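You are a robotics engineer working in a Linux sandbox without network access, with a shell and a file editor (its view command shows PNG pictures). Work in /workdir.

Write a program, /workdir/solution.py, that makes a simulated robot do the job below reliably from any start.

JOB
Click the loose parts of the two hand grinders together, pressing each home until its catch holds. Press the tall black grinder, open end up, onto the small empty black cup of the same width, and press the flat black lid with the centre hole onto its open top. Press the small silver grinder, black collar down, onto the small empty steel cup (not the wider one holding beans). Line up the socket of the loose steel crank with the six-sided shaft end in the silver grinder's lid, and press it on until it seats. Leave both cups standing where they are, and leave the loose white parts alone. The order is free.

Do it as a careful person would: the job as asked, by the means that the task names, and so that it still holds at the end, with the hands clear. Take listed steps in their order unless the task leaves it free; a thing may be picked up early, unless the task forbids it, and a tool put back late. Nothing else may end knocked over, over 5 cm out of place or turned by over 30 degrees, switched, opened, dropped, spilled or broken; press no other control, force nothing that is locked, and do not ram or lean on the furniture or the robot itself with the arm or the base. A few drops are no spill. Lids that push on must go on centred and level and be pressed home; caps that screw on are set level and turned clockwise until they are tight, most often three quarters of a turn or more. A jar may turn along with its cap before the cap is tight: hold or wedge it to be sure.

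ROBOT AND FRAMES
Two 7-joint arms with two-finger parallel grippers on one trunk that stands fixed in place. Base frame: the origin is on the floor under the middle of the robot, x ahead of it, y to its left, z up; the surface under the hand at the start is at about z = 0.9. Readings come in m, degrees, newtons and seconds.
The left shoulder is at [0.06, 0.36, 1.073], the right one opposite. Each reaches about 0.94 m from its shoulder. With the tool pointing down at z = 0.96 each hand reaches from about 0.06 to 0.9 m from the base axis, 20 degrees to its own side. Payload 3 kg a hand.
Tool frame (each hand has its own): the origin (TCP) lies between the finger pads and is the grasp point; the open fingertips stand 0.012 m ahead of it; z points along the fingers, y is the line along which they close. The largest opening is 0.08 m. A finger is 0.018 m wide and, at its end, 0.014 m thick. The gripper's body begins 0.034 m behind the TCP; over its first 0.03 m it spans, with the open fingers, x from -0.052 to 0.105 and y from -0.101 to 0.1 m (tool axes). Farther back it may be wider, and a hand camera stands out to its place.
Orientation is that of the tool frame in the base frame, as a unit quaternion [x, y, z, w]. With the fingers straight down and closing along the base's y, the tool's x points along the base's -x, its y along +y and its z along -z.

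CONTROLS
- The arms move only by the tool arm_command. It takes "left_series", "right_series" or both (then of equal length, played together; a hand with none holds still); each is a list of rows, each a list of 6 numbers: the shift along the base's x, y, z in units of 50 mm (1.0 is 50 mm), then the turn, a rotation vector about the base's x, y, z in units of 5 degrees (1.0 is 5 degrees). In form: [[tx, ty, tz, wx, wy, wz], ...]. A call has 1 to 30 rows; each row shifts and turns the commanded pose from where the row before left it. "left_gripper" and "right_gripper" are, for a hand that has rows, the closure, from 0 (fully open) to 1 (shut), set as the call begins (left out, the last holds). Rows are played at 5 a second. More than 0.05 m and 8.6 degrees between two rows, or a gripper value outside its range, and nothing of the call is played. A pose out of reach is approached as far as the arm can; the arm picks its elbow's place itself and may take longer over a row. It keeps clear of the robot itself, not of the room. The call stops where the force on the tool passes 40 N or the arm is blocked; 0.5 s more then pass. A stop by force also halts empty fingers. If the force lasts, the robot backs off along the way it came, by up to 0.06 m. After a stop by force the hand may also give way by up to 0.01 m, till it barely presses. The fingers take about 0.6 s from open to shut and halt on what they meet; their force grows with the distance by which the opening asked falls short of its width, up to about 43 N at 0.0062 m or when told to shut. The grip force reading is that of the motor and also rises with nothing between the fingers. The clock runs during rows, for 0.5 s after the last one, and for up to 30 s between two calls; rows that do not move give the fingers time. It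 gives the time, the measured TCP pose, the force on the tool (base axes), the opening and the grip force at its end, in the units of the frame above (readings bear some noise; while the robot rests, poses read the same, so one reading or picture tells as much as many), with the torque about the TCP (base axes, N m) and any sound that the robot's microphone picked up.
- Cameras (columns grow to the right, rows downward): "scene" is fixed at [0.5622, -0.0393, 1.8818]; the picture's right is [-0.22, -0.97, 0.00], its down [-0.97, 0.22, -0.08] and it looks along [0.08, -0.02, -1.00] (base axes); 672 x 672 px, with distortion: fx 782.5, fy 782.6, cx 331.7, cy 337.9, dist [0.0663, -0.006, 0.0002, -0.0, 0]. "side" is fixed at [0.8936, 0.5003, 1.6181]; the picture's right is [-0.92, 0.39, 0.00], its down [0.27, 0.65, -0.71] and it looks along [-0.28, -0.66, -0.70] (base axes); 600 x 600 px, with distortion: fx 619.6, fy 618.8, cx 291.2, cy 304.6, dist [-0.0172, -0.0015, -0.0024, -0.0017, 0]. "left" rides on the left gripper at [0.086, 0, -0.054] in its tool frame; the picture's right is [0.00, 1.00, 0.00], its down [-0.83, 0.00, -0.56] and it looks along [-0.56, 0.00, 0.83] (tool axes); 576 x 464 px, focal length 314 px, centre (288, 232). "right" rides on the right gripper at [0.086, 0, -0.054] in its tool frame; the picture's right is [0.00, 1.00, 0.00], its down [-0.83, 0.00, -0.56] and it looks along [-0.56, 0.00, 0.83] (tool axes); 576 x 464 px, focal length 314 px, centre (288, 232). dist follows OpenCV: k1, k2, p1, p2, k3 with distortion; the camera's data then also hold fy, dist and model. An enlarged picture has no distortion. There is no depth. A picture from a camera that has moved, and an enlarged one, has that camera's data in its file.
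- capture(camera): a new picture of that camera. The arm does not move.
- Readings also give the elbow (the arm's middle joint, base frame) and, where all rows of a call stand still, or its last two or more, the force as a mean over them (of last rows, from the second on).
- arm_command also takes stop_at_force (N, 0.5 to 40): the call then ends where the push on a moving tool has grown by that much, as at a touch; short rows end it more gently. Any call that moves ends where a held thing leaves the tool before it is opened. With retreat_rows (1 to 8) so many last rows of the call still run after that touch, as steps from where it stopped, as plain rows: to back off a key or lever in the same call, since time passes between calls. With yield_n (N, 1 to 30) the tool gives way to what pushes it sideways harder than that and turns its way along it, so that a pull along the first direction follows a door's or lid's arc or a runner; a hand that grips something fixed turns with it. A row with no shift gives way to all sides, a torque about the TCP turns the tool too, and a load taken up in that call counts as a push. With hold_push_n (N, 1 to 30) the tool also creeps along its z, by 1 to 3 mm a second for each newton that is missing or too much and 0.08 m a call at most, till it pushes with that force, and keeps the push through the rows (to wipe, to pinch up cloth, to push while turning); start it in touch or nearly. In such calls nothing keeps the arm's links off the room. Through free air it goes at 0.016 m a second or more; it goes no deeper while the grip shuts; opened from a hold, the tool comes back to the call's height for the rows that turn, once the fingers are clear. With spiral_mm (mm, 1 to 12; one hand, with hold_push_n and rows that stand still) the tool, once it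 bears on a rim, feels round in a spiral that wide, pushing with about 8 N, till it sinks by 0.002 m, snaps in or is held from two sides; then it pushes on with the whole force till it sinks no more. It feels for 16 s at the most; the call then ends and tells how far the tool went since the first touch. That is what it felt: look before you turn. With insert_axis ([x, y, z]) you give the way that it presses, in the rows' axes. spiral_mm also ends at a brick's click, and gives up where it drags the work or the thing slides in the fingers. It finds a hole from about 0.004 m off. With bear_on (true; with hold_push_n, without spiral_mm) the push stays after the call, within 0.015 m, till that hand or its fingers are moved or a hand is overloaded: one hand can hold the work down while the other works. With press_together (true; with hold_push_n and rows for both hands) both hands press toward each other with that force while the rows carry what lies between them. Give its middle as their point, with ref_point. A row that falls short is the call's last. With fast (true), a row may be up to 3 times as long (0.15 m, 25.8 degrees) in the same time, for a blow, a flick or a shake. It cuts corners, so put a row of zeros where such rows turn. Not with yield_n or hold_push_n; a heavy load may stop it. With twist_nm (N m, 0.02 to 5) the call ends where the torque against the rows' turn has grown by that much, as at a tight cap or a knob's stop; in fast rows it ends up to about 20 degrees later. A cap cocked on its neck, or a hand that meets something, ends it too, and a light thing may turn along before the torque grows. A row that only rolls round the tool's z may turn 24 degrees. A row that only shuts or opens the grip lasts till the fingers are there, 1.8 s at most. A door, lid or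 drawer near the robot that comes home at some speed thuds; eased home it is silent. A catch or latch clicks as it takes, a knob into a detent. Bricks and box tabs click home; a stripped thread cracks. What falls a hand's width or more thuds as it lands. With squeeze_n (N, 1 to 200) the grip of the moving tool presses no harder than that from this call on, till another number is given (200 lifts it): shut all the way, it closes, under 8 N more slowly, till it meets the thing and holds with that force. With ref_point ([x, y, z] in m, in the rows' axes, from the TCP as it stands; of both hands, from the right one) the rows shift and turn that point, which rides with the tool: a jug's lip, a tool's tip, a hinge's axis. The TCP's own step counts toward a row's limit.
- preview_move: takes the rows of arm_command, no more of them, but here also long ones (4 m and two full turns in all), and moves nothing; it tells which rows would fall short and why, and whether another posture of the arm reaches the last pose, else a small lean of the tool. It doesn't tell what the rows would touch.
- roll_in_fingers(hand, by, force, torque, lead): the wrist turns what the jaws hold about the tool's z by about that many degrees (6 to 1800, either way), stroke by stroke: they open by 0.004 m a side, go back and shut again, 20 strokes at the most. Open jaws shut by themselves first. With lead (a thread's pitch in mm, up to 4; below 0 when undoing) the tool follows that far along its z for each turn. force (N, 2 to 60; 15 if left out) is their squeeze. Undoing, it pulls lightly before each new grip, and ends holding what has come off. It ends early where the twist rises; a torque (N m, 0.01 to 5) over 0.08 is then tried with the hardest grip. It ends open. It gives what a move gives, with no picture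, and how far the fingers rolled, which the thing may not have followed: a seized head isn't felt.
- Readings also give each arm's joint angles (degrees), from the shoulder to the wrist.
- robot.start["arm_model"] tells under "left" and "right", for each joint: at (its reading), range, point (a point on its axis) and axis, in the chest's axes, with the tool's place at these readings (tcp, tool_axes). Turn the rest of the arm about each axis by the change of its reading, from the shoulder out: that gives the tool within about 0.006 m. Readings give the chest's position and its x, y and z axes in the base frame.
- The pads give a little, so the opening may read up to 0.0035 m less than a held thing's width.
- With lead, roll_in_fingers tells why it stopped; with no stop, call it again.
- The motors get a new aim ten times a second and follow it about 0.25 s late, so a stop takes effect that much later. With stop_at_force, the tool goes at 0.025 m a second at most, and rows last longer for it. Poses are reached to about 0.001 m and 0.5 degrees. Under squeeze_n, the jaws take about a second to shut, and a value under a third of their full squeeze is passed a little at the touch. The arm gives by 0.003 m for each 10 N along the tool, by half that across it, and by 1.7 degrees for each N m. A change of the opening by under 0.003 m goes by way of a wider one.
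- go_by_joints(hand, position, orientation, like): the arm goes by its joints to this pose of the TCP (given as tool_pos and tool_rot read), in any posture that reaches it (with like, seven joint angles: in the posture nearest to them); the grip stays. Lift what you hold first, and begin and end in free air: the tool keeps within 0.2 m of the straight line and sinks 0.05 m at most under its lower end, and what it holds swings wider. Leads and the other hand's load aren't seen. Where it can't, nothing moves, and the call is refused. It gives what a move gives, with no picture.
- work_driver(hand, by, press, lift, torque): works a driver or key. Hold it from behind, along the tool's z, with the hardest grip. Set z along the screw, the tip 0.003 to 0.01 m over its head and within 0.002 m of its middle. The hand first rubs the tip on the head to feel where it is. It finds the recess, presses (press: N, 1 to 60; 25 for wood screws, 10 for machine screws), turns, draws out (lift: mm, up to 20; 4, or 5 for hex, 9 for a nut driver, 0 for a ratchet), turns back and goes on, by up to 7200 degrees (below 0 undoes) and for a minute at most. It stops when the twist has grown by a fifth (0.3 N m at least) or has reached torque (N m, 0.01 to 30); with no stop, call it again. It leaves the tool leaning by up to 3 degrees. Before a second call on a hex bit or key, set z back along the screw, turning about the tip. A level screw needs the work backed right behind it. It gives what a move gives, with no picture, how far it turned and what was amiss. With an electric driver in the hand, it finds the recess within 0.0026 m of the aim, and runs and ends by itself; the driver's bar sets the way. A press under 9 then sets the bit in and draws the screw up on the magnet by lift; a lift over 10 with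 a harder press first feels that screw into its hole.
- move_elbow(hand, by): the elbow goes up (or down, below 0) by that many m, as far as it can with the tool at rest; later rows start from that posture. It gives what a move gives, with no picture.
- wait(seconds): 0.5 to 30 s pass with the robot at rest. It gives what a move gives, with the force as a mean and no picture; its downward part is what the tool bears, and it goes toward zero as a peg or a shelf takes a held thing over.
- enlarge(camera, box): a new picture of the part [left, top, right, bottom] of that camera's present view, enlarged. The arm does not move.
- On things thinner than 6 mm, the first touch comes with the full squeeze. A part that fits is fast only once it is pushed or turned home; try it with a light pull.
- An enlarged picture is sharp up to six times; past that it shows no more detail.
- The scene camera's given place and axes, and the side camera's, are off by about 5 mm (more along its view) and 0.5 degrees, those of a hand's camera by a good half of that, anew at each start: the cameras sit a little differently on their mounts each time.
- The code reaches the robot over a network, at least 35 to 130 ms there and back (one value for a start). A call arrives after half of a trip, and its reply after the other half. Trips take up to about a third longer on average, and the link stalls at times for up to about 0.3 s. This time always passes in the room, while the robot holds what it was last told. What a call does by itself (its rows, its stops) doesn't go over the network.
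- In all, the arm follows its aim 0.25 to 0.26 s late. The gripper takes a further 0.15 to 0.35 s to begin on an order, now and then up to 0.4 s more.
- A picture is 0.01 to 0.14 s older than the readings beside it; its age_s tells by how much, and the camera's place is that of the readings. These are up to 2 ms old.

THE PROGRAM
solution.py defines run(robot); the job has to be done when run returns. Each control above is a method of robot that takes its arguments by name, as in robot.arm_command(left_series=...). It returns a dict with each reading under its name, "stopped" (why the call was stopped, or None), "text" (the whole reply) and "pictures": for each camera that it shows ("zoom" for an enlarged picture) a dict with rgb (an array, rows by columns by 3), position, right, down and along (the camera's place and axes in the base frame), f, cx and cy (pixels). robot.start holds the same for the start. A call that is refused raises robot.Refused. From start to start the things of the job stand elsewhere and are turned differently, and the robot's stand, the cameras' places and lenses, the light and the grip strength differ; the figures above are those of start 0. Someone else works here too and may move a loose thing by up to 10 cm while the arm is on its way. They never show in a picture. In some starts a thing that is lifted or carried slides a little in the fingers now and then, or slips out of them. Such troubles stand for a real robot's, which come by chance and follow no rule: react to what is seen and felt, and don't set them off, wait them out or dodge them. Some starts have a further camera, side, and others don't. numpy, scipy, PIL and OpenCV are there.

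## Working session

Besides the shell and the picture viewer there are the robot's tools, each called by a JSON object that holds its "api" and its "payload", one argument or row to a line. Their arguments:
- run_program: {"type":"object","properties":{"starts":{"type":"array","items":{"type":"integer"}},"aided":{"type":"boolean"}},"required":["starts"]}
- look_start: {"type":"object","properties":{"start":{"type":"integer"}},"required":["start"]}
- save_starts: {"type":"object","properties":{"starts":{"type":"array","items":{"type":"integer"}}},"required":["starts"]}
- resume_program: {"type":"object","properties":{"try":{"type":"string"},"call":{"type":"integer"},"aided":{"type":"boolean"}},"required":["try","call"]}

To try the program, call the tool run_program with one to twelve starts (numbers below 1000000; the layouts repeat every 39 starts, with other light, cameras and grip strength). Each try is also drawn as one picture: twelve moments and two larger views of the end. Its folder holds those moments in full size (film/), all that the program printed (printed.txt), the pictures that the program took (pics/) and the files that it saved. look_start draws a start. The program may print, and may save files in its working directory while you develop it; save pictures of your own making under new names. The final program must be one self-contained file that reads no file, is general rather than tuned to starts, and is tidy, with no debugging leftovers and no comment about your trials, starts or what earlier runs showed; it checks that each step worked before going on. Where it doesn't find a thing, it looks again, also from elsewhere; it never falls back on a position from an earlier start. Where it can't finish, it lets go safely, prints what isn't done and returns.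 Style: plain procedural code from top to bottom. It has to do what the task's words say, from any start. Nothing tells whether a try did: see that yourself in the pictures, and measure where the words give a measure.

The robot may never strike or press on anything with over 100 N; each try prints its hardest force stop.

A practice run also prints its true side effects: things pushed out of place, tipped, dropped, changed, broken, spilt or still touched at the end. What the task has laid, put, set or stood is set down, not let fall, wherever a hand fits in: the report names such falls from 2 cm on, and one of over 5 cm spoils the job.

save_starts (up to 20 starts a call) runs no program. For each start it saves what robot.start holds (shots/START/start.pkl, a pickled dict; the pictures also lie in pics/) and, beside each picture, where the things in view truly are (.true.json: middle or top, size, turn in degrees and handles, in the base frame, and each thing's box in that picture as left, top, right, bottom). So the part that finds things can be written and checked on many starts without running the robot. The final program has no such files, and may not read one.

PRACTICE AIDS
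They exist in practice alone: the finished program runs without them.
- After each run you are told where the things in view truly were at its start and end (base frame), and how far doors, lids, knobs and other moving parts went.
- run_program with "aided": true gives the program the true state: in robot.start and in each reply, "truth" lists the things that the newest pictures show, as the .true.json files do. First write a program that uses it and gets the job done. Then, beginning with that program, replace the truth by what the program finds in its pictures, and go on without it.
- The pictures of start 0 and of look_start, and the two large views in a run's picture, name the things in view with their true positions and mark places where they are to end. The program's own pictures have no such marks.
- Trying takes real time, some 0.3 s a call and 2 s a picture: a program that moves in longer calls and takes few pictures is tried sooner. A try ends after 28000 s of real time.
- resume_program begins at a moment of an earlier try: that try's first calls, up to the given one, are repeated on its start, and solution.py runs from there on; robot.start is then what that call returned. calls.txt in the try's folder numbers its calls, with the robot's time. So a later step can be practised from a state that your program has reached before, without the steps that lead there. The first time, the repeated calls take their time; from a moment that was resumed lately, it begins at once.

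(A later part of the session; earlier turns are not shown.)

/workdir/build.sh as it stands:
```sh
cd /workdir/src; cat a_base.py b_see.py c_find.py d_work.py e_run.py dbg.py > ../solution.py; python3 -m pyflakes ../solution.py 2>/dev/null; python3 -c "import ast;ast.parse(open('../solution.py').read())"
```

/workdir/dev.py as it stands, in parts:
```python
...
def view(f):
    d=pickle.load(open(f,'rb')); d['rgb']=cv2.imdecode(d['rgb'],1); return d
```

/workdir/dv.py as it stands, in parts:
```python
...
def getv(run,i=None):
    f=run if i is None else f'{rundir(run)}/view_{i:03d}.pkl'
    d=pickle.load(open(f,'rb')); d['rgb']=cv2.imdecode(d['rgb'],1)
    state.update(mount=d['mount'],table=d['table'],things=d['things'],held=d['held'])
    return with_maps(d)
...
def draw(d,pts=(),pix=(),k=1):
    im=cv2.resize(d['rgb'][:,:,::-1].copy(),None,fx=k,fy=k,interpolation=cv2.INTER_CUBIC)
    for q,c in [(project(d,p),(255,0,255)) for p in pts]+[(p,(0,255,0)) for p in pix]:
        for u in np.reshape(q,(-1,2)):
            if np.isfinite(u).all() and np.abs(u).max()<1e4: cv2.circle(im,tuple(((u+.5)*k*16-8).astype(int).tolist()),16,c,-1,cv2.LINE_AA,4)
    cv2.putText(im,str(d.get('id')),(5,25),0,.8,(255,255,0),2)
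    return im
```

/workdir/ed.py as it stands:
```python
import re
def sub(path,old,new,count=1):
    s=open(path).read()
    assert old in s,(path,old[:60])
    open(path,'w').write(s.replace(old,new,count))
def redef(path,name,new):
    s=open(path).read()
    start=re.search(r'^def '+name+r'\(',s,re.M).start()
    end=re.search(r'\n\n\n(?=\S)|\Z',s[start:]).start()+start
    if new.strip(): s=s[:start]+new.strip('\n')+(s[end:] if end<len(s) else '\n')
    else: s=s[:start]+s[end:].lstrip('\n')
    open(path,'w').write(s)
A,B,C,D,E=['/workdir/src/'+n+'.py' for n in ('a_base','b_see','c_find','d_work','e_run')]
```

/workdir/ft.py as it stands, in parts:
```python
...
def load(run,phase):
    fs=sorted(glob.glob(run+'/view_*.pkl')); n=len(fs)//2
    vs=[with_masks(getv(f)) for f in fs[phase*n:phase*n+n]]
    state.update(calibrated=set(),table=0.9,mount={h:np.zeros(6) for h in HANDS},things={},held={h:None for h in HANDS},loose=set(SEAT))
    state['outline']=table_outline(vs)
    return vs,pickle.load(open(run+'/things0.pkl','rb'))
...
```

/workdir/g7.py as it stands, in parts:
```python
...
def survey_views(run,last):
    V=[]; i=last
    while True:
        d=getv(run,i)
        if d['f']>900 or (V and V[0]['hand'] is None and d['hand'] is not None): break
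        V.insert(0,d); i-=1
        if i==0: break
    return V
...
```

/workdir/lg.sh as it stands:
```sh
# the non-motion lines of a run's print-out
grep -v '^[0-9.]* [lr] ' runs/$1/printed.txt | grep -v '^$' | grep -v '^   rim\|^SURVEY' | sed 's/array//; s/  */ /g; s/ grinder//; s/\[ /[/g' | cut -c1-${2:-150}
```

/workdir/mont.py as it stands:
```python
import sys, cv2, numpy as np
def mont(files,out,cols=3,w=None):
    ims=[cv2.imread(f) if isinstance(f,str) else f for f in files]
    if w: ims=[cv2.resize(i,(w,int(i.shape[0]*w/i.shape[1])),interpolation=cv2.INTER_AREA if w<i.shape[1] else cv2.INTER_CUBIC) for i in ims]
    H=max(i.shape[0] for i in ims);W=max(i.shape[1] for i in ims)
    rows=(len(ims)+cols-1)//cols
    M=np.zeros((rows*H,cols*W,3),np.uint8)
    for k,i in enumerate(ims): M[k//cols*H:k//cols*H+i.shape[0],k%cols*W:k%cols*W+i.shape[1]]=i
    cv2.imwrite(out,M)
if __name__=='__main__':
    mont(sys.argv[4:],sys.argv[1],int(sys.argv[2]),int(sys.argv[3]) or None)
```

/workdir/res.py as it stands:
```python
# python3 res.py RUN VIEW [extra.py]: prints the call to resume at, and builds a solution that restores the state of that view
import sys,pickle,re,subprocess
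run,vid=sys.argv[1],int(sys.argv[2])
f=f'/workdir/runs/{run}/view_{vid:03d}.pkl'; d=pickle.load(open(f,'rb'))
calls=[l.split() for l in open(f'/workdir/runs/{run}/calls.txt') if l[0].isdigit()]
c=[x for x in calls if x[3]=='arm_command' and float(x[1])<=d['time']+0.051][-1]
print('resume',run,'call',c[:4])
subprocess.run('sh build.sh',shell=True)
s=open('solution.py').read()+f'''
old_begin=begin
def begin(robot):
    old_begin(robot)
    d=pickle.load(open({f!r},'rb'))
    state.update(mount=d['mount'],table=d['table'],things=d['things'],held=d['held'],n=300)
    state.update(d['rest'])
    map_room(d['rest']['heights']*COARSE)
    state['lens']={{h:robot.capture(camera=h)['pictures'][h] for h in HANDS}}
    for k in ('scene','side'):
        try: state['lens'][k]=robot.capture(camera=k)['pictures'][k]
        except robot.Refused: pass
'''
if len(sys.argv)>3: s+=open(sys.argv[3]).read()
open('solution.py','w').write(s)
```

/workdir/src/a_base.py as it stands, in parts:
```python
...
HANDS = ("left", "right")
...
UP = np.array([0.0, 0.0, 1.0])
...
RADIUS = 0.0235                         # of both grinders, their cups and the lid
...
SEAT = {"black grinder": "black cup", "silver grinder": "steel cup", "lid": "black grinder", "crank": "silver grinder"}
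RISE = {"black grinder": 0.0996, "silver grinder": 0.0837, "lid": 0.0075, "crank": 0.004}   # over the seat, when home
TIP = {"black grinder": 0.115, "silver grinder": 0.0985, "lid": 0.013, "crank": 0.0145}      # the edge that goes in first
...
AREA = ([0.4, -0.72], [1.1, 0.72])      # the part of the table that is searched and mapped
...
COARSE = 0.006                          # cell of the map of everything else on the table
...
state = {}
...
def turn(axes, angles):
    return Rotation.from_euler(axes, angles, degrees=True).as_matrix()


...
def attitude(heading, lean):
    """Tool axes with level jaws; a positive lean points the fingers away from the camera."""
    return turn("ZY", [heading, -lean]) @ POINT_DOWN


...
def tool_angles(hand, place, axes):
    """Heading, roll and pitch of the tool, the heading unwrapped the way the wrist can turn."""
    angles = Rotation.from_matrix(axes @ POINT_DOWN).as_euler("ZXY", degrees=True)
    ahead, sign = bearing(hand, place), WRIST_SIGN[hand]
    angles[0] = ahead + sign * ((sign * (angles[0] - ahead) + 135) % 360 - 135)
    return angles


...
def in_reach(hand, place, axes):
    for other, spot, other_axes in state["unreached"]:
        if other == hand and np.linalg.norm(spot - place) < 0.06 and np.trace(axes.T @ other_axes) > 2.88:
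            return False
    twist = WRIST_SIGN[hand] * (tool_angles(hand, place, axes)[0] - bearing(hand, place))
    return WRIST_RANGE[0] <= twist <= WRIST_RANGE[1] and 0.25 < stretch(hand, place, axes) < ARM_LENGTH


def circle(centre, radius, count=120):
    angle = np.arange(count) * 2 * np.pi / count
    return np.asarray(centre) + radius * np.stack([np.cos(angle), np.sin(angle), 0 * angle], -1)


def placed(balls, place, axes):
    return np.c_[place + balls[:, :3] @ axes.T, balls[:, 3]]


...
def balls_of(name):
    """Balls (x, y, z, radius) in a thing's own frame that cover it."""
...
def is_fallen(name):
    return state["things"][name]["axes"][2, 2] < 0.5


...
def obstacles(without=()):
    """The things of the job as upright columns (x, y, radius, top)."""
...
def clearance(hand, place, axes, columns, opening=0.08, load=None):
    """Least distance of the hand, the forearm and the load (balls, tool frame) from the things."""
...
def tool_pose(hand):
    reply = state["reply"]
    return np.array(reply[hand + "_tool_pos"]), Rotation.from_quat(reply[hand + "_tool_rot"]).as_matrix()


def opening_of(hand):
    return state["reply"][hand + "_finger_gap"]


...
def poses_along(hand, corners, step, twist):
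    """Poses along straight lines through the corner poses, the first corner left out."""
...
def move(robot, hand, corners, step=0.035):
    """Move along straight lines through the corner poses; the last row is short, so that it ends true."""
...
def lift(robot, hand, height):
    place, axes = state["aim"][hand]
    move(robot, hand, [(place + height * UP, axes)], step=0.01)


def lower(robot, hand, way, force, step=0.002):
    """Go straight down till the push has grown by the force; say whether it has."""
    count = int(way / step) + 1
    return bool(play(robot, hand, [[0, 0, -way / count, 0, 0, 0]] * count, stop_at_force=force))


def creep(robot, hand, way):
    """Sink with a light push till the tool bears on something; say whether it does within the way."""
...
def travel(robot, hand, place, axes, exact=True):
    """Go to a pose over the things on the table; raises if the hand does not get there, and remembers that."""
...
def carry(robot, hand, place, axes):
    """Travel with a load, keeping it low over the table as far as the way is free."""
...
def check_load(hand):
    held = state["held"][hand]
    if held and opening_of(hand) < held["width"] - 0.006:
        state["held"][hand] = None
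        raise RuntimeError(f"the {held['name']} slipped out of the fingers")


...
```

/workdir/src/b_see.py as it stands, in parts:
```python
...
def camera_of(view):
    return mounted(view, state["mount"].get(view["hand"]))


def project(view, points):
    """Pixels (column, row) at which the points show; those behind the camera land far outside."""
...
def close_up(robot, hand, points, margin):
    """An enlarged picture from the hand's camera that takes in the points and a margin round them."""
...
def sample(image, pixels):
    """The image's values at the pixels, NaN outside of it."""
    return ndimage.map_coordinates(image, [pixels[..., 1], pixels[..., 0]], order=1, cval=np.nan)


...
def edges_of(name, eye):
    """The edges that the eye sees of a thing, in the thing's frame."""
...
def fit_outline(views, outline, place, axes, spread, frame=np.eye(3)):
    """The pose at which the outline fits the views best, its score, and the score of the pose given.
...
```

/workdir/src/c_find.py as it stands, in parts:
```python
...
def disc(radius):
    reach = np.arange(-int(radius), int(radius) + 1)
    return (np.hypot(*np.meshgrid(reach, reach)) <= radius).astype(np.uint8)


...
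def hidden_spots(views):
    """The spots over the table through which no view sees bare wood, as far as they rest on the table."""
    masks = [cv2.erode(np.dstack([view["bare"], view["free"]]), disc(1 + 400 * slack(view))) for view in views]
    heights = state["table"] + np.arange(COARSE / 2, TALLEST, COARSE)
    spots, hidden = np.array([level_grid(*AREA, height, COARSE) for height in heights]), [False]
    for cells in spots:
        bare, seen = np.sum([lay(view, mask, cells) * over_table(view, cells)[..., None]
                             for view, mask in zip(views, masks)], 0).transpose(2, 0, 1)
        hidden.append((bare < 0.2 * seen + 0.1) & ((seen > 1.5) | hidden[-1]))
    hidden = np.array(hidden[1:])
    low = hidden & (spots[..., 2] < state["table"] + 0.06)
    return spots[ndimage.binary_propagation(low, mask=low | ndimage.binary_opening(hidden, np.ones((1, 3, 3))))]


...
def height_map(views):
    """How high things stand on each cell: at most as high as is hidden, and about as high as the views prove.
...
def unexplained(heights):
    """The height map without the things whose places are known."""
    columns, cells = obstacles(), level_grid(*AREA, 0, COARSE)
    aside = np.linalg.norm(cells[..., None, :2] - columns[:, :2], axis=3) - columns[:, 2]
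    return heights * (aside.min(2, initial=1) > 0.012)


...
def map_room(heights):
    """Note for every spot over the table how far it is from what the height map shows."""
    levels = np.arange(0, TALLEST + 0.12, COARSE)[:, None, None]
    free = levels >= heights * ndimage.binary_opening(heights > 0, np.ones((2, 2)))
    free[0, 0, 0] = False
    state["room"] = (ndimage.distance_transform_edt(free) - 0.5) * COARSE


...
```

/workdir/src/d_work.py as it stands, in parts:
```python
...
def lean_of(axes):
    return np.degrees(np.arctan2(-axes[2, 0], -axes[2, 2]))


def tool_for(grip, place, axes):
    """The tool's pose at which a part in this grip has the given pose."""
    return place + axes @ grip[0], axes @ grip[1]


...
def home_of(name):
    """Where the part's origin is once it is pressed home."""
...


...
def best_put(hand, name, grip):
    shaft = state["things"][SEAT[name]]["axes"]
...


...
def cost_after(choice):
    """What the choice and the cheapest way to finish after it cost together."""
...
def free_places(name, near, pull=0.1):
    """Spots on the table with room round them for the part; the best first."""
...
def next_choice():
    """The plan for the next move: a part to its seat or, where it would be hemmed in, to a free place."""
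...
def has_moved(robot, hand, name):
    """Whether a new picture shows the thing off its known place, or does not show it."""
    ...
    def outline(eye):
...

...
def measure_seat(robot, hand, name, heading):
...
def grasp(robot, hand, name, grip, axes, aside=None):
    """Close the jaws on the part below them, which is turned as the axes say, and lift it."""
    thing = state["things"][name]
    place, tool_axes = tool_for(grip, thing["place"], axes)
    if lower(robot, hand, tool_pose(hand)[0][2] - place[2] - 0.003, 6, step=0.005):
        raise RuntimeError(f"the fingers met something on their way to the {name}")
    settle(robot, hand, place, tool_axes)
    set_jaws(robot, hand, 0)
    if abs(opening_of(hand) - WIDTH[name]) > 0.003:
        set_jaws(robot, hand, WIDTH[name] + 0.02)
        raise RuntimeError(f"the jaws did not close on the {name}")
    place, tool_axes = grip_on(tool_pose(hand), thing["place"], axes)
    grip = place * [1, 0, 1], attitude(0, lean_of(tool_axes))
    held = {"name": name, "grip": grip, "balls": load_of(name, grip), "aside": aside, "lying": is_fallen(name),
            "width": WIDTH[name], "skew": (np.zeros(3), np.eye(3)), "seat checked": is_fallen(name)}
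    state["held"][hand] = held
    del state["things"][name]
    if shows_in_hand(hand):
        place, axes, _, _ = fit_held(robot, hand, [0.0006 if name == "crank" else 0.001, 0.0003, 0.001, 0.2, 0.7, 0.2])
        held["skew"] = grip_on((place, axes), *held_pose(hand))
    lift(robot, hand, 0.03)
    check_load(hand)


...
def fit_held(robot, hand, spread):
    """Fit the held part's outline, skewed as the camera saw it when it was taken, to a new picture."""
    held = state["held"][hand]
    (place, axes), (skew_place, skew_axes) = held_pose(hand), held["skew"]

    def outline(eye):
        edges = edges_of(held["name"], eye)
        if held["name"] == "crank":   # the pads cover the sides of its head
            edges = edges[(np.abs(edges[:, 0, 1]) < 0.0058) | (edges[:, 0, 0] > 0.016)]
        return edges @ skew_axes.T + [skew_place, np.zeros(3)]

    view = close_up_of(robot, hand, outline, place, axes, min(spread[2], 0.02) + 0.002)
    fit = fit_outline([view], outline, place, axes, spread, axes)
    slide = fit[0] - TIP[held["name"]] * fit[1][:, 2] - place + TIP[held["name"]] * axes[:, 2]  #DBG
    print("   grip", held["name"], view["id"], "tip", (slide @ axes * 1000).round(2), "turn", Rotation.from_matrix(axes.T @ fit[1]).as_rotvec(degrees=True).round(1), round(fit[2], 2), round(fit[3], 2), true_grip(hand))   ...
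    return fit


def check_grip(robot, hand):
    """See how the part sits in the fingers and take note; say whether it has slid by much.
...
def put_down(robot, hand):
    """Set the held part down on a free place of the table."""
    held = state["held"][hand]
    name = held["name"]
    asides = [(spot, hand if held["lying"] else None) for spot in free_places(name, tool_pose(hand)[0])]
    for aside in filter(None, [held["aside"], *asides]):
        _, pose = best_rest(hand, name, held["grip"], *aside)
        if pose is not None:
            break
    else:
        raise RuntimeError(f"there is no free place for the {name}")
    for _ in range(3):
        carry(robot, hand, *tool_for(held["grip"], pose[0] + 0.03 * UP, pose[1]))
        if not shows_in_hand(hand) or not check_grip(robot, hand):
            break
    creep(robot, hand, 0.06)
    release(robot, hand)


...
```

```bash
cd /workdir; grep -n -A22 'grip black grinder 32' runs/032_start1/printed.txt | cut -c1-200; python3 -c "
from dv import *
r='032_start1'
ims=[]
for i in (32,33,34,105,106,128):
    d=getv(r,i); h=d['held'][d['hand']]; p,a=d['tool']; g=h['grip']; P,A=p-a@g[1].T@g[0],a@g[1].T
    e=edges_of(h['name'],(camera_of(d)[0]-P)@A)
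    ims.append(cv2.resize(draw(d,[P+e[:,0]@A.T]),None,fx=.75,fy=.75,interpolation=cv2.INTER_AREA))
mont(ims,'t.png',3)
"
```

```text
77:   grip black grinder 32 tip [ 0.36 -0.3   0.09] turn [-0.1  0.1 -0.1] 0.61 0.49 []
78-207.2 l 0.8102 0.0108 1.0301 [-24.1  -0.2 -29.9] F 0.3 0.2 -2.5 T -0.01 0.03 0.0 g 0.0469 e [ 0.4  0.5 -0.6]   
79-211.5 l 0.7076 0.2252 1.0302 [-24.   -0.1 -29.8] F 0.0 -0.5 -0.5 T 0.04 0.04 -0.01 g 0.0464 e [-0.5  1.  -0.3]   
80-215.8 l 0.6706 0.304 1.0779 [ 23.6  -0.2 -29.8] F -1.3 0.2 4.4 T -0.09 -0.03 -0.02 g 0.0464 e [ 0.7 -0.3  2.1]   
81-   grip black grinder 33 tip [ 15.7    0.11 -32.41] turn [-0.1 -7.1 -0.1] 0.27 0.01 []
82-221.1 l 0.7192 0.1401 1.031 [-24.    0.1 -30. ] F -0.3 -0.8 3.3 T -0.09 0.03 -0.01 g 0.0466 e [-0.8  0.1 -0.3]   
83-   grip black grinder 34 tip [ 44.6   -0.23 -14.22] turn [  0.  -25.7   0. ] 0.27 0.03 []
84-223.8 l 0.7191 0.1403 1.031 [-24.1   0.  -30. ] F 0.0 -1.3 1.5 T -0.07 0.03 0.02 g 0.0466 e [-0.6  0.3 -0.2] {'hold_push_n': 3, 'insert_axis': [0, 0, -1]}  
85-226.3 l 0.719 0.1402 1.031 [-24.1   0.1 -29.8] F 0.2 0.3 -0.7 T 0.02 0.05 0.0 g 0.0663 e [-0.1 -0.1  0. ] {'squeeze_n': 200, 'left_gripper': 0.16625000000000012}  
86-228.3 l 0.7198 0.1415 1.0712 [-24.1   0.1 -29.8] F -0.3 0.5 -0.6 T -0.06 0.0 -0.01 g 0.0663 e [0.7 1.2 0.2]   
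87-ERR the black grinder cannot be brought to its seat in this grip
88-230.5 l 0.7189 0.1412 1.1892 [-24.1   0.1 -29.8] F -0.2 0.8 -0.6 T 0.0 0.01 0.03 g 0.0663 e [-0.9 -0.3 -0.8]   
89-234.2 l 0.3812 0.3542 1.25 [ 0.   0.2 -0.1] F 0.1 -0.4 -0.2 T -0.01 0.0 0.05 g 0.0663 e [ 1.2 -5.8 -0. ]   
90-235.8 l 0.3792 0.3612 1.2499 [ 0.  -0.3  0.2] F -0.3 0.2 -0.2 T -0.01 -0.02 0.0 g 0.0663 e [-0.8  1.2 -0.1]   
91-237.9 l 0.3792 0.3612 1.2498 [ 0.  -0.3  0.2] F 0.5 -0.2 0.2 T -0.01 0.02 -0.03 g 0.0801 e [-0.5  0.7 -0.2] {'squeeze_n': 200, 'left_gripper': 0.0}  
92-240.1 l 0.4949 0.3605 1.2458 [-9.4 -0.  10.1] F 0.3 0.3 0.1 T -0.02 -0.01 -0.04 g 0.0801 e [0.7 4.3 0.8]   
93-243.2 l 0.5595 0.102 1.2433 [ 0.4 -0.4 10.3] F -0.6 -0.6 0.4 T -0.01 0.01 -0.02 g 0.0801 e [-1.5  1.3 -1.7]   
94-249.7 l 0.7624 0.1003 1.2445 [-179.8   -0.3   22. ] F 0.6 -0.7 -0.2 T -0.02 -0.02 0.03 g 0.0801 e [ 0.4  0.9 -0.5]   
95-252.8 l 0.7589 0.3616 1.2427 [-169.7   -0.2   22.4] F 0.3 0.5 -0.2 T 0.01 -0.02 0.0 g 0.0801 e [-1.3  2.4 -2.3]   
96-258.8 l 0.379 0.3594 1.2512 [ 0.  -0.3  0.1] F -0.2 1.1 -0.1 T 0.02 0.0 -0.03 g 0.0801 e [-1.  -0.6  1.2]   
97-260.2 r 0.3804 -0.3599 1.2477 [0.1 0.  0. ] F -0.2 0.1 -0.2 T -0.02 -0.01 -0.03 g 0.0804 e [ 0.3 -0.1 -1.3] {'squeeze_n': 200, 'right_gripper': 0.0}  
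98-262.4 r 0.4936 -0.3529 1.2434 [9.9 0.2 9.8] F -0.2 0.5 0.2 T 0.01 0.01 0.01 g 0.0804 e [ 0.3  0.5 -1.6]   
99-265.5 r 0.5664 -0.0969 1.2433 [-0.1  0.2 10. ] F 0.2 -0.2 -1.0 T 0.0 -0.01 0.02 g 0.0804 e [-1.2 -1.6 -1.7]   
```

View /workdir/t.png

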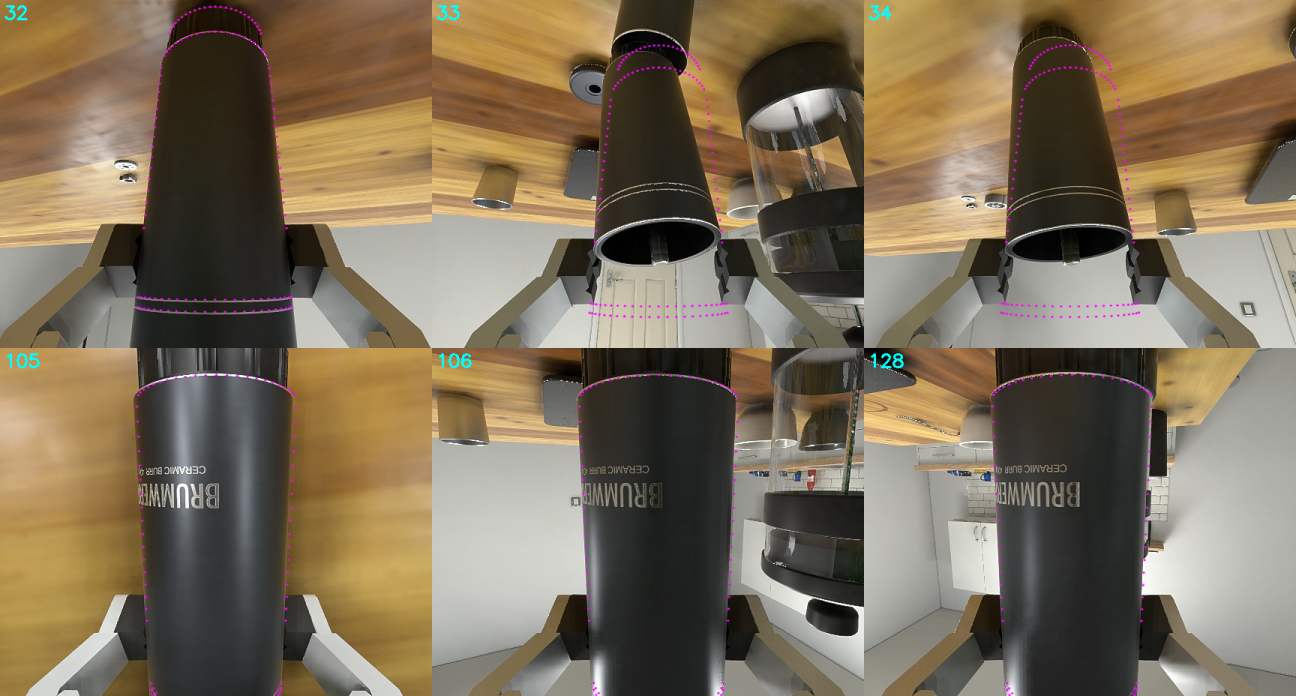

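```bash
cd /workdir; sh lg.sh 032_start5 100 | grep -n 'found lid\|PLAN\|ERR\|again lid\|grip lid\|FEEL lid' | head -40; cat > t2.py <<'EOF'
from dv import *
ims=[]
for r,vid in (('032_start5',25),('032_start5',62),('032_start4',25),('032_start1',25)):
    d=getv(r,vid); H=d['rest']['heights']*COARSE
    im=cv2.applyColorMap((np.clip(H/0.26,0,1)*255).astype(np.uint8),cv2.COLORMAP_JET); im[H==0]=255
    im=cv2.resize(im,None,fx=3,fy=3,interpolation=0)
    for n,t in d['things'].items():
        for b in placed(balls_of(n),t['place'],t['axes']): cv2.circle(im,((b[:2]-AREA[0])/COARSE*3).astype(int).tolist(),int(b[3]/COARSE*3),(0,0,0),1)
    ims.append(im[::-1][:420])
mont(ims,'t.png',4)
EOF
python3 t2.py
```

```text
3: found lid [0.72 0.332 0.913] 0.52 0.59
8:PLAN silver right 10 4 1042 None
20:PLAN black left 20 10 1038 None
32:PLAN crank right 15 8 1028 None
47:ERR no loose part can be reached
48: found lid [0.72 0.33 0.913] 0.47 0.58
51:PLAN lid left -35 34 34 None
54: again lid 65 [0.44 0.26 0. ] 0.0 0.73 0.36
55: grip lid 66 tip [-0.79 -0. 0.62] turn [0.1 -0.1 0. ] 0.78 0.23 []
56:ERR the lid slipped out of the fingers
57: found lid [0.698 0.332 0.913] 0.48 0.57
60:PLAN lid left -30 21 21 None
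63: again lid 81 [0.16 0.28 0. ] 0.0 0.73 0.59
64: grip lid 82 tip [-0.4 -0.08 0.31] turn [-0.1 -0.1 -0. ] 0.75 0.5 []
65: grip lid 83 tip [-2.09 0.14 -6.51] turn [-0.1 4.5 -0.1] 0.37 0.09 []
67: grip lid 84 tip [0.21 -0.09 -0.46] turn [0.1 -7.2 0. ] 0.62 0.39 []
69: grip lid 85 tip [-1.08 -0. 1.59] turn [-0. 2.1 -0. ] 0.75 0.64 []
72:FEEL lid [-0. -0. 0.] [-0.1 -0.1 3.3]
75: grip lid 87 tip [-0.15 0.04 -0.97] turn [-0. 4. 0.] 0.76 0.38 []
77: grip lid 88 tip [0.05 -0. -0.06] turn [-0. -0. 0.] 0.77 0.77 []
79:FEEL lid [-0. -0. 0.] [0.4 -0.3 3.3]
82: grip lid 90 tip [-1.17 0.01 1.02] turn [-0. 7.4 0. ] 0.7 0.19 []
84: grip lid 91 tip [-0.09 -0. 0.11] turn [0. 0.1 -0. ] 0.69 0.69 []
86:FEEL lid [-0. -0. 0.] [0. 0.7 5.7]
87:FEEL lid [-0. -0.2 0. ] [-0.6 0.4 5.6]
88:FEEL lid [0.1 -0.2 0. ] [0.4 -0.4 1.9]
```

View /workdir/t.png

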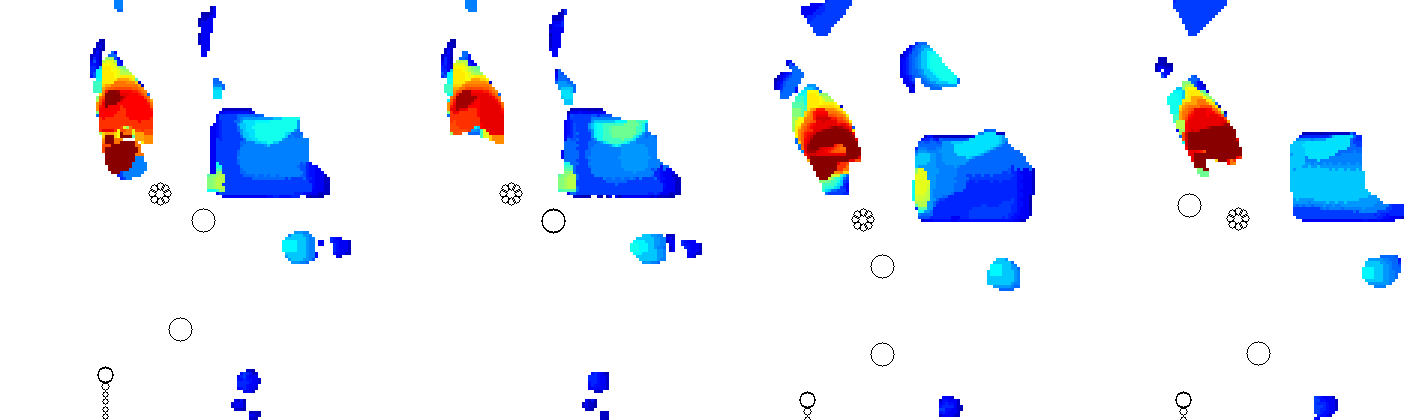

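```bash
cd /workdir; cat > t2.py <<'EOF'
from dv import *
ims=[]
r='032_start5'
pts=[np.array([[0.645,0.40,z] for z in np.arange(0.9,1.17,0.02)])]
for i in range(1,7):
    d=getv(r,i); im=draw(d,pts); ims.append(cv2.resize(im,(420,int(420*im.shape[0]/im.shape[1])),interpolation=cv2.INTER_AREA))
mont(ims,'t.png',3)
EOF
python3 t2.py; cat g7.py | head -30
```

```text
from dv import *
def restore(run,i):
    d=getv(run,i); state.update(d['rest']); state.setdefault('random',np.random.default_rng(0)); map_room(d['rest']['heights']*COARSE); return d
def survey_views(run,last):
    V=[]; i=last
    while True:
        d=getv(run,i)
        if d['f']>900 or (V and V[0]['hand'] is None and d['hand'] is not None): break
        V.insert(0,d); i-=1
        if i==0: break
    return V
def mapim(H,k=4,top=0.25):
    return cv2.resize(cv2.applyColorMap((np.clip(H/top,0,1)**0.6*255).astype(np.uint8),cv2.COLORMAP_TURBO),None,fx=k,fy=k,interpolation=cv2.INTER_NEAREST).transpose(1,0,2)[::-1,::-1].copy()
if __name__=='__main__':
    run,nxt=sys.argv[1],int(sys.argv[2])
    V=survey_views(run,nxt-1); d=restore(run,nxt); print([v['id'] for v in V],list(state['things']))
    V=[v for v in map(with_masks,V) if v]
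    H=height_map(V); U=unexplained(H)
    cells=level_grid(*AREA,0.91,0.0015)
    top=[lay(v,v['rgb'][:,:,::-1].copy(),cells).transpose(1,0,2)[::-1,::-1] for v in V if v['hand'] is None][0]
    mont([top,mapim(H),mapim(U*~state['clutter']),mapim(state['clutter']*0.1)],'t.png',2,640)
    for n in ('black grinder',):
        for p,a in footprint_matches(n,((U>0)&~state['clutter']).astype(np.float32))[:5]: print(n,p,a[:,2])
```

View /workdir/t.png

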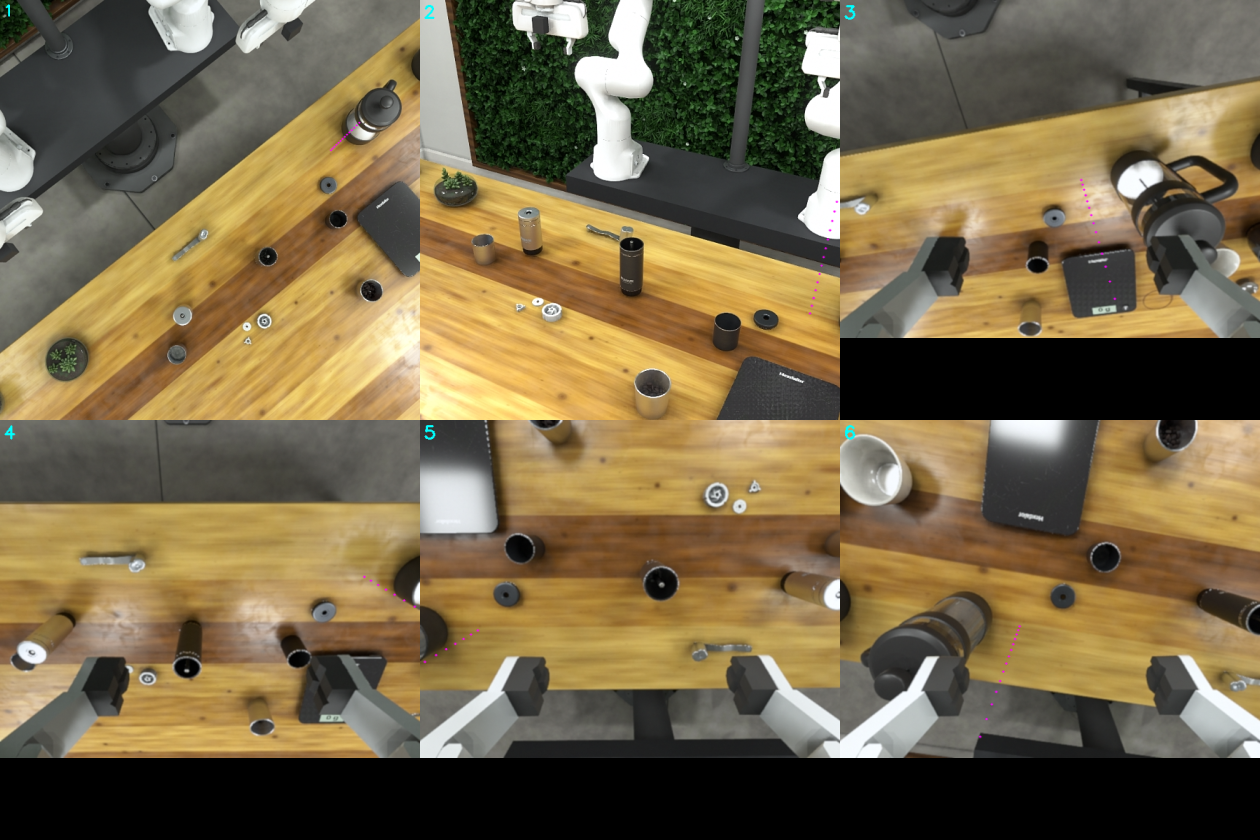

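```bash
cd /workdir; cat > /tmp/e1.py <<'EOF'
from ed import *
sub(C,'''    low = hidden & (spots[..., 2] < state["table"] + 0.06)
''','''    low = hidden & (spots[..., 2] < state["table"] + 0.06)
    hidden &= ndimage.binary_dilation(low.any(0), disc(0.02 / COARSE))
''')
EOF
python3 /tmp/e1.py; cat > t2.py <<'EOF'
from g7 import *
ims=[]
for r in ('032_start5','032_start4','032_start1','032_start2','032_start9','032_start10','023_start0','024_start7'):
    i=1
    while getv(r,i)['f']<900: i+=1
    V=survey_views(r,i-1); d=getv(r,25); state.update(d['rest']); state['calibrated']=set(); state['mount']={h:np.zeros(6) for h in HANDS}
    T=state['things']; state['things']={k:v for k,v in T.items() if k!='crank'}
    V=[v for v in map(with_masks,V) if v]
    H=unexplained(height_map(V)); state['things']=T; H=unexplained(H)
    im=cv2.applyColorMap((np.clip(H/0.26,0,1)*255).astype(np.uint8),cv2.COLORMAP_JET); im[H==0]=255
    im=cv2.resize(im,None,fx=3,fy=3,interpolation=0)
    for n,t in T.items():
        for b in placed(balls_of(n),t['place'],t['axes']): cv2.circle(im,((b[:2]-AREA[0])/COARSE*3).astype(int).tolist(),int(b[3]/COARSE*3),(0,0,0),1)
    c=T['lid']['place'][:2]+[-0.08,0.2]; cv2.circle(im,((c-AREA[0])/COARSE*3).astype(int).tolist(),25,(255,0,255),1)
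    ims.append(im[::-1][:360])
    map_room(H); state['random']=np.random.default_rng(0); state['unreached']=[]
    c=next_choice(); print(r,c['name'],c['aside'],round(cost_after(c)))
mont(ims,'t.png',4)
EOF
python3 t2.py
```

```text
032_start5 black grinder None 41
032_start4 lid (array([0.66, 0.1 ]), None) 93
032_start1 black grinder None 62
032_start2 silver grinder None 82
032_start9 silver grinder None 23
032_start10 black grinder None 52
023_start0 lid (array([0.68, 0.26]), None) 72
024_start7 black grinder None 33
```

View /workdir/t.png

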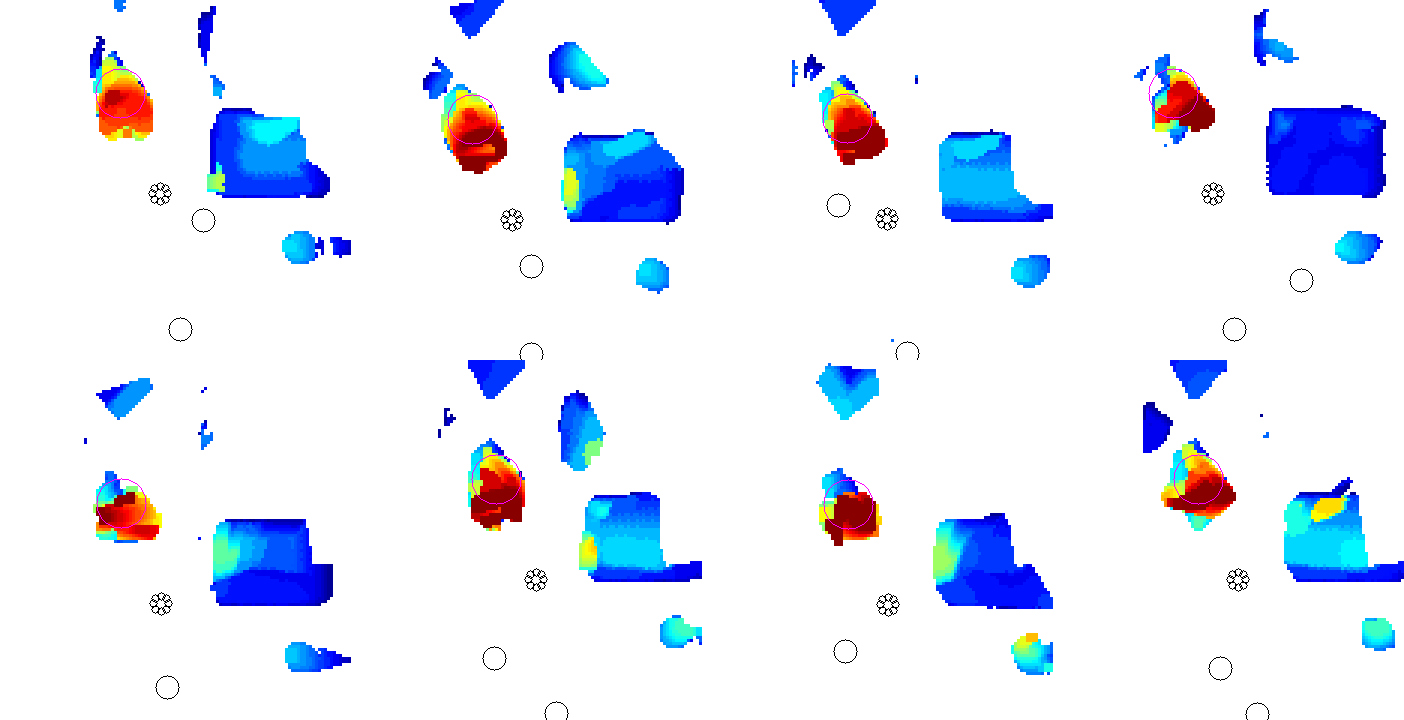

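```bash
cd /workdir; cat > /tmp/e1.py <<'EOF'
from ed import *
redef(A,'carry','''
def skim(robot, hand, place):
    """Carry the load low towards the place as far as the way is free; say whether it has gone anywhere."""
    (start, axes), columns, free = state["aim"][hand], obstacles(), []
    for pose in poses_along(hand, [(start, axes), (np.r_[place[:2], start[2]], axes)], 0.01, 7):
        room = clearance(hand, *pose, columns, opening_of(hand), state["held"][hand]["balls"])
        if room < 0.03 or not in_reach(hand, *pose):
            break
        free.append(pose)
    if len(free) > 2:
        move(robot, hand, free[-1:], step=0.015)
        check_load(hand)
    return len(free) > 2
''')
sub(D,'''    fit = fit_outline([view], outline, place, axes, spread, axes)
''','''    fit = fit_outline([view], outline, place, axes, spread, axes)
    pixels = project(view, fit[0] + outline((camera_of(view)[0] - place) @ axes)[:, 0] @ fit[1].T)
    shown = max(0.5, np.isfinite(sample(view["light"], pixels)).mean())
    fit = fit[0], fit[1], fit[2] / shown, fit[3] / shown
''')
redef(D,'bring','''
def sits_well(hand):
    """Whether the last look at the held part showed it clearly, with the pads on enough of it."""
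    held = state["held"][hand]
    return held["sure"] and not ("grinder" in held["name"] and held["grip"][0][2] > 0.001)


def bring(robot, hand):
    """Carry the part over its seat and check both once more; return how the part is to be turned."""
    held = state["held"][hand]
    name = held["name"]
    if skim(robot, hand, home_of(name)) and "grinder" in name:
        check_grip(robot, hand)
    for _ in range(5):
        _, pose = best_put(hand, name, held["grip"])
        if pose is None or not sits_well(hand):
            break
        place, axes = tool_for(held["grip"], *pose)
        ahead = np.cross(axes[:, 1], UP) * 0.0005 * max(0, -lean_of(axes))
        travel(robot, hand, place + ahead + (TIP[name] - RISE[name] + 0.03) * UP, axes)
        if check_grip(robot, hand) or not sits_well(hand):
            continue
        if held["seat checked"] or not has_moved(robot, hand, SEAT[name]):
            held["seat checked"] = False
            return pose[1]
        measure_seat(robot, hand, name, tool_angles(hand, place, axes)[0])
        held["seat checked"] = True
    put_down(robot, hand)
    raise RuntimeError(f"the {name} cannot be brought to its seat in this grip")
''')
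sub(D,'''"seat checked": is_fallen(name)}''','''"sure": True,
            "seat checked": is_fallen(name)}''')
sub(D,'''    for _ in range(3):
        carry(robot, hand, *tool_for(held["grip"], pose[0] + 0.03 * UP, pose[1]))
''','''    if held["aside"]:
        skim(robot, hand, tool_for(held["grip"], *pose)[0])
    for _ in range(3):
        travel(robot, hand, *tool_for(held["grip"], pose[0] + 0.03 * UP, pose[1]))
''')
sub(D,"free_places(name, tool_pose(hand)[0])]","free_places(name, tool_pose(hand)[0], pull=0.5)]")
EOF
python3 /tmp/e1.py; grep -n 'carry' src/[a-e]_*.py; sh lg.sh 032_start2 130 | grep -A16 'PLAN crank' | grep -v found | head -24; sh lg.sh 032_start1 130 | grep -A28 'PLAN lid left 15' | grep -v found
```

```text
src/a_base.py:5:carry the part over, check how it sits in the fingers, feel it in, press it home.
PLAN crank right 35 17 17 None
 top silver [881.01 -244.82 1034.69 23.33] 0.217
 shaft -28.9 0.59 []
 lying crank 71 [610.37 -128.31 915.36] (np.float64(90.2), [-0.2, 0.0, 1.0]) 0.73 [0.73 0.72 0.72]
 again crank 73 [-0.38 -0.68 0. ] 0.3 0.71 0.21
 grip crank 74 tip [0.12 -0.18 -0.75] turn [-0.1 -0.6 0. ] 0.53 0.25 []
 grip crank 75 tip [-1.87 0.12 -0.15] turn [0.1 6.3 -0.1] 0.62 0.26 []
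SLID
 grip crank 76 tip [-0.26 -0. 0.03] turn [0. 0.1 -0.1] 0.67 0.64 []
 again silver 77 [-2.02 -1.7 0. ] 0.0 0.29 0.17
 top silver [881.02 -244.54 1035.31 23.25] 0.098
 shaft -28.8 0.77 []
 grip crank 80 tip [-4.02 -0.13 -0.19] turn [0.1 12.1 -0.2] 0.35 0.04 []
 grip crank 81 tip [1.5 -0.12 -0.36] turn [0.1 -5.7 -0.2] 0.43 0.08 []
SLID
 grip crank 82 tip [-3.09 0.09 0.12] turn [-0. 11.5 -0. ] 0.45 0.24 []
SLID
--
PLAN crank right 35 16 16 None
 top silver [881.06 -244.67 1035.84 23.24] 0.074
 shaft -29.2 0.75 []
 lying crank 98 [690.72 -279.34 915.05] (np.float64(0.4), [-0.2, 0.0, 1.0]) 0.66 [0.66 0.65 0.65]
 again crank 100 [-0.61 -0.01 0. ] 0.1 0.62 0.4
 grip crank 101 tip [-0.08 -0.06 -0.18] turn [-0.1 -0.5 -0. ] 0.56 0.31 []
PLAN lid left 15 12 17 None
 top black [670.73 304.14 1052.03 23.57] 0.192
 top lid [731.88 175. 912.4 23.12] 0.175
 again lid 178 [0.35 -0.55 0. ] 0.0 0.7 0.27
 grip lid 179 tip [-0.3 -0.2 -0.46] turn [-0. 0.3 -0. ] 0.48 0.16 []
 grip lid 180 tip [1.04 -0.09 -4.08] turn [0.1 -1.2 -0. ] 0.55 -0.0 []
SLID
 grip lid 181 tip [0.55 -0.06 -0.22] turn [-0. -0.3 0. ] 0.6 0.56 []
 again black 182 [0.7 0.12 0. ] 0.0 0.63 0.26
FEEL lid [-0. -0. 0.] [-0. -0.2 6.2]
FEEL lid [-0. 0.3 0. ] [0.8 0.1 5.9]
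FEEL lid [-0.2 0.3 0. ] [0.7 -0.7 6.1]
FEEL lid [-0.2 0.4 0. ] [-0.6 1. 6.1]
FEEL lid [-0.2 0.3 0. ] [-0.4 0.8 6. ]
 grip lid 183 tip [0.79 -0.09 -0.27] turn [-0.1 -0.7 -0.1] 0.6 0.51 []
SLID
 again black 184 [0.49 -0.09 0. ] 0.0 0.7 0.31
FEEL lid [-0.3 -0. 0. ] [-0.7 0.1 4.9]
FEEL lid [0.1 0.3 0. ] [0.8 0.2 2.1]
PRESS 8 [673.5 305.2 1071.3] 0
LEFT lid [1.2 0.2 2. ]
PRESS 12 [674.5 306.1 1075.3] 1
HOME lid [1.6 1. 3.3] True
DONE lid
PLAN crank right -5 5 5 None
 top silver [697.47 -342.6 1036.43 23.24] 0.07
 shaft 15.7 0.66 []
 lying crank 187 [660.18 -178.31 916.16] (np.float64(90.1), [-0.2, 0.0, 1.0]) 0.64 [0.64 0.63 0.63]
 again crank 189 [-0.07 -0.48 0. ] 0.2 0.7 0.49
```

```bash
cd /workdir; cat > t2.py <<'EOF'
from dv import *
for r in sorted(glob.glob('runs/019_*'))+['runs/017_start0']:
    fs=sorted(glob.glob(r+'/view_*.pkl')); out={}
    for f in fs[:2]+fs[-12:]:
        d=pickle.load(open(f,'rb'))
        for t in d['truth'] or []:
            if t['name'] in('tall grinder lid','tall coffee grinder','small coffee grinder','small grinder crank handle'): out.setdefault(t['name'][-8:],set()).add((round(t['centre'][2],4),round(t['size'][2],4)) if 'centre' in t else None)
    print(r,{k:sorted(v) for k,v in out.items()})
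EOF
python3 t2.py; grep -h '^HOME lid\|^LEFT lid' runs/03[12]*/printed.txt
```

```text
runs/019_start0 {}
runs/019_start1 {}
runs/019_start2 {}
runs/019_start3 {}
runs/019_start4 {}
runs/019_start6 {}
runs/019_start7 {}
runs/019_start8 {}
runs/017_start0 {' grinder': [(0.973, 0.1), (0.99, 0.076)], 'k handle': [(0.902, 0.022)], 'nder lid': [(0.906, 0.013)]}
LEFT lid [-0.3  0.9  0.9]
HOME lid [-0.4  0.9  2.1] True
LEFT lid [1.2 0.2 2. ]
HOME lid [1.6 1.  3.3] True
LEFT lid [-0.  -0.7  2.1]
HOME lid [-0.5 -1.1  2.6] True
LEFT lid [-0.8 -0.2  1.6]
HOME lid [-1.3  0.3  2.5] True
LEFT lid [-0.4 -0.2  1. ]
HOME lid [ 0.9 -0.1  2.5] True
LEFT lid [-0.  -0.2  3.3]
LEFT lid [ 0.5 -0.5  3. ]
LEFT lid [ 0.4 -0.4  1. ]
HOME lid [ 0.3 -1.7  1.9] True
LEFT lid [-0.5 -0.7  2.1]
HOME lid [-0.3 -1.   3. ] True
```

```bash
cd /workdir; grep -n -B7 -A4 'HOME lid' runs/032_start9/printed.txt | cut -c1-210; grep -n 'again black grinder\|top black grinder' runs/032_start9/printed.txt; head -3 runs/032_start9/calls.txt
```

```text
133-LEFT lid [-0.5 -0.7  2.1]
134-295.3 l 0.7369 0.0634 1.066 [-24.1  -0.3 -15. ] F 1.1 0.4 -0.2 T 0.0 0.0 0.02 g 0.0662 e [ 0.3  0.1 -1.1] {'squeeze_n': 200, 'left_gripper': 0.17875000000000008}  ['heard: snap']
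135-296.9 l 0.7363 0.0639 1.0866 [-24.1  -0.3 -15. ] F -0.6 0.1 0.1 T -0.01 -0.02 0.0 g 0.0662 e [-0.3  0.6 -0.5]   
136-299.0 l 0.7359 0.0638 1.0865 [-24.2   0.2 -15. ] F 0.2 0.1 -1.4 T -0.01 -0.02 -0.01 g 0.0 e [-0.6  0.3 -0.4] {'squeeze_n': 200, 'left_gripper': 1.0}  
137-300.2 l 0.7363 0.0633 1.0812 [-24.2   0.2 -15. ] F -0.5 0.3 -0.1 T 0.03 -0.02 -0.02 g 0.0 e [-0.3 -0.   0.6]   
138-302.4 l 0.7369 0.0629 1.0756 [-24.2   0.1 -15.3] F -0.9 -0.1 1.4 T -0.03 0.03 -0.02 g 0.0 e [ 0.4 -0.4 13.9] {'stop_at_force': 12} stopped in row 8 (left hand): the force on the tool changed by as much as w
139-PRESS 12 [ 736.9   62.9 1075.6] 1
140:HOME lid [-0.3 -1.   3. ] True
141-304.1 l 0.7372 0.0639 1.105 [-24.1  -0.3 -14.9] F 0.0 0.3 0.3 T -0.01 0.01 -0.04 g 0.0 e [ 0.3  1.  -0.6]   
142-DONE lid
143-PLAN silver grinder right 0 0 3 None
144-309.0 l 0.3783 0.362 1.2501 [-0.2  0.1  0. ] F 0.4 -0.1 0.1 T -0.04 0.0 0.03 g 0.0 e [-1.7  2.  -0.1]   
49:   top black grinder [ 759.78  -39.95 1022.58   23.44] 0.09
52:   again black grinder 24 [0.96 0.24 0.  ] 0.0 0.64 0.46
101:   top black grinder [ 734.72   65.02 1051.93   23.55] 0.114
119:   again black grinder 42 [ 0.16 -0.43  0.  ] 0.0 0.82 0.38
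1 3.2 s arm_command
2 6.0 s arm_command
3 6.0 s capture
```

```bash
cd /workdir; grep ' 304.1 s' runs/032_start9/calls.txt; cat > /tmp/x.py <<'EOF'
def run(robot):
    begin(robot); hand='left'
    top=state['things']['black grinder']['place']; state['things'].pop('lid',None); state['held'][hand]=None
    def side():
        ax=attitude(-24,35); travel(robot,hand,top+np.array([0,0,0.05])-0.03*turn('z',-24)[:,0],ax,exact=False)
        close_up(robot,hand,circle(top,RADIUS,12),0.012)
    side()
    ax=attitude(-24,0); travel(robot,hand,top+0.04*UP,ax)
    for f in (10,30,30):
        lower(robot,hand,0.05,f); lift(robot,hand,0.01)
    creep(robot,hand,0.03); print('TIP',tool_pose(hand)[0]-0.012*UP-top); lift(robot,hand,0.03)
    side(); print(' '*3000)
EOF
python3 res.py 032_start9 42 /tmp/x.py
```

```text
130 304.1 s arm_command
resume 032_start9 call ['111', '275.9', 's', 'arm_command']
```

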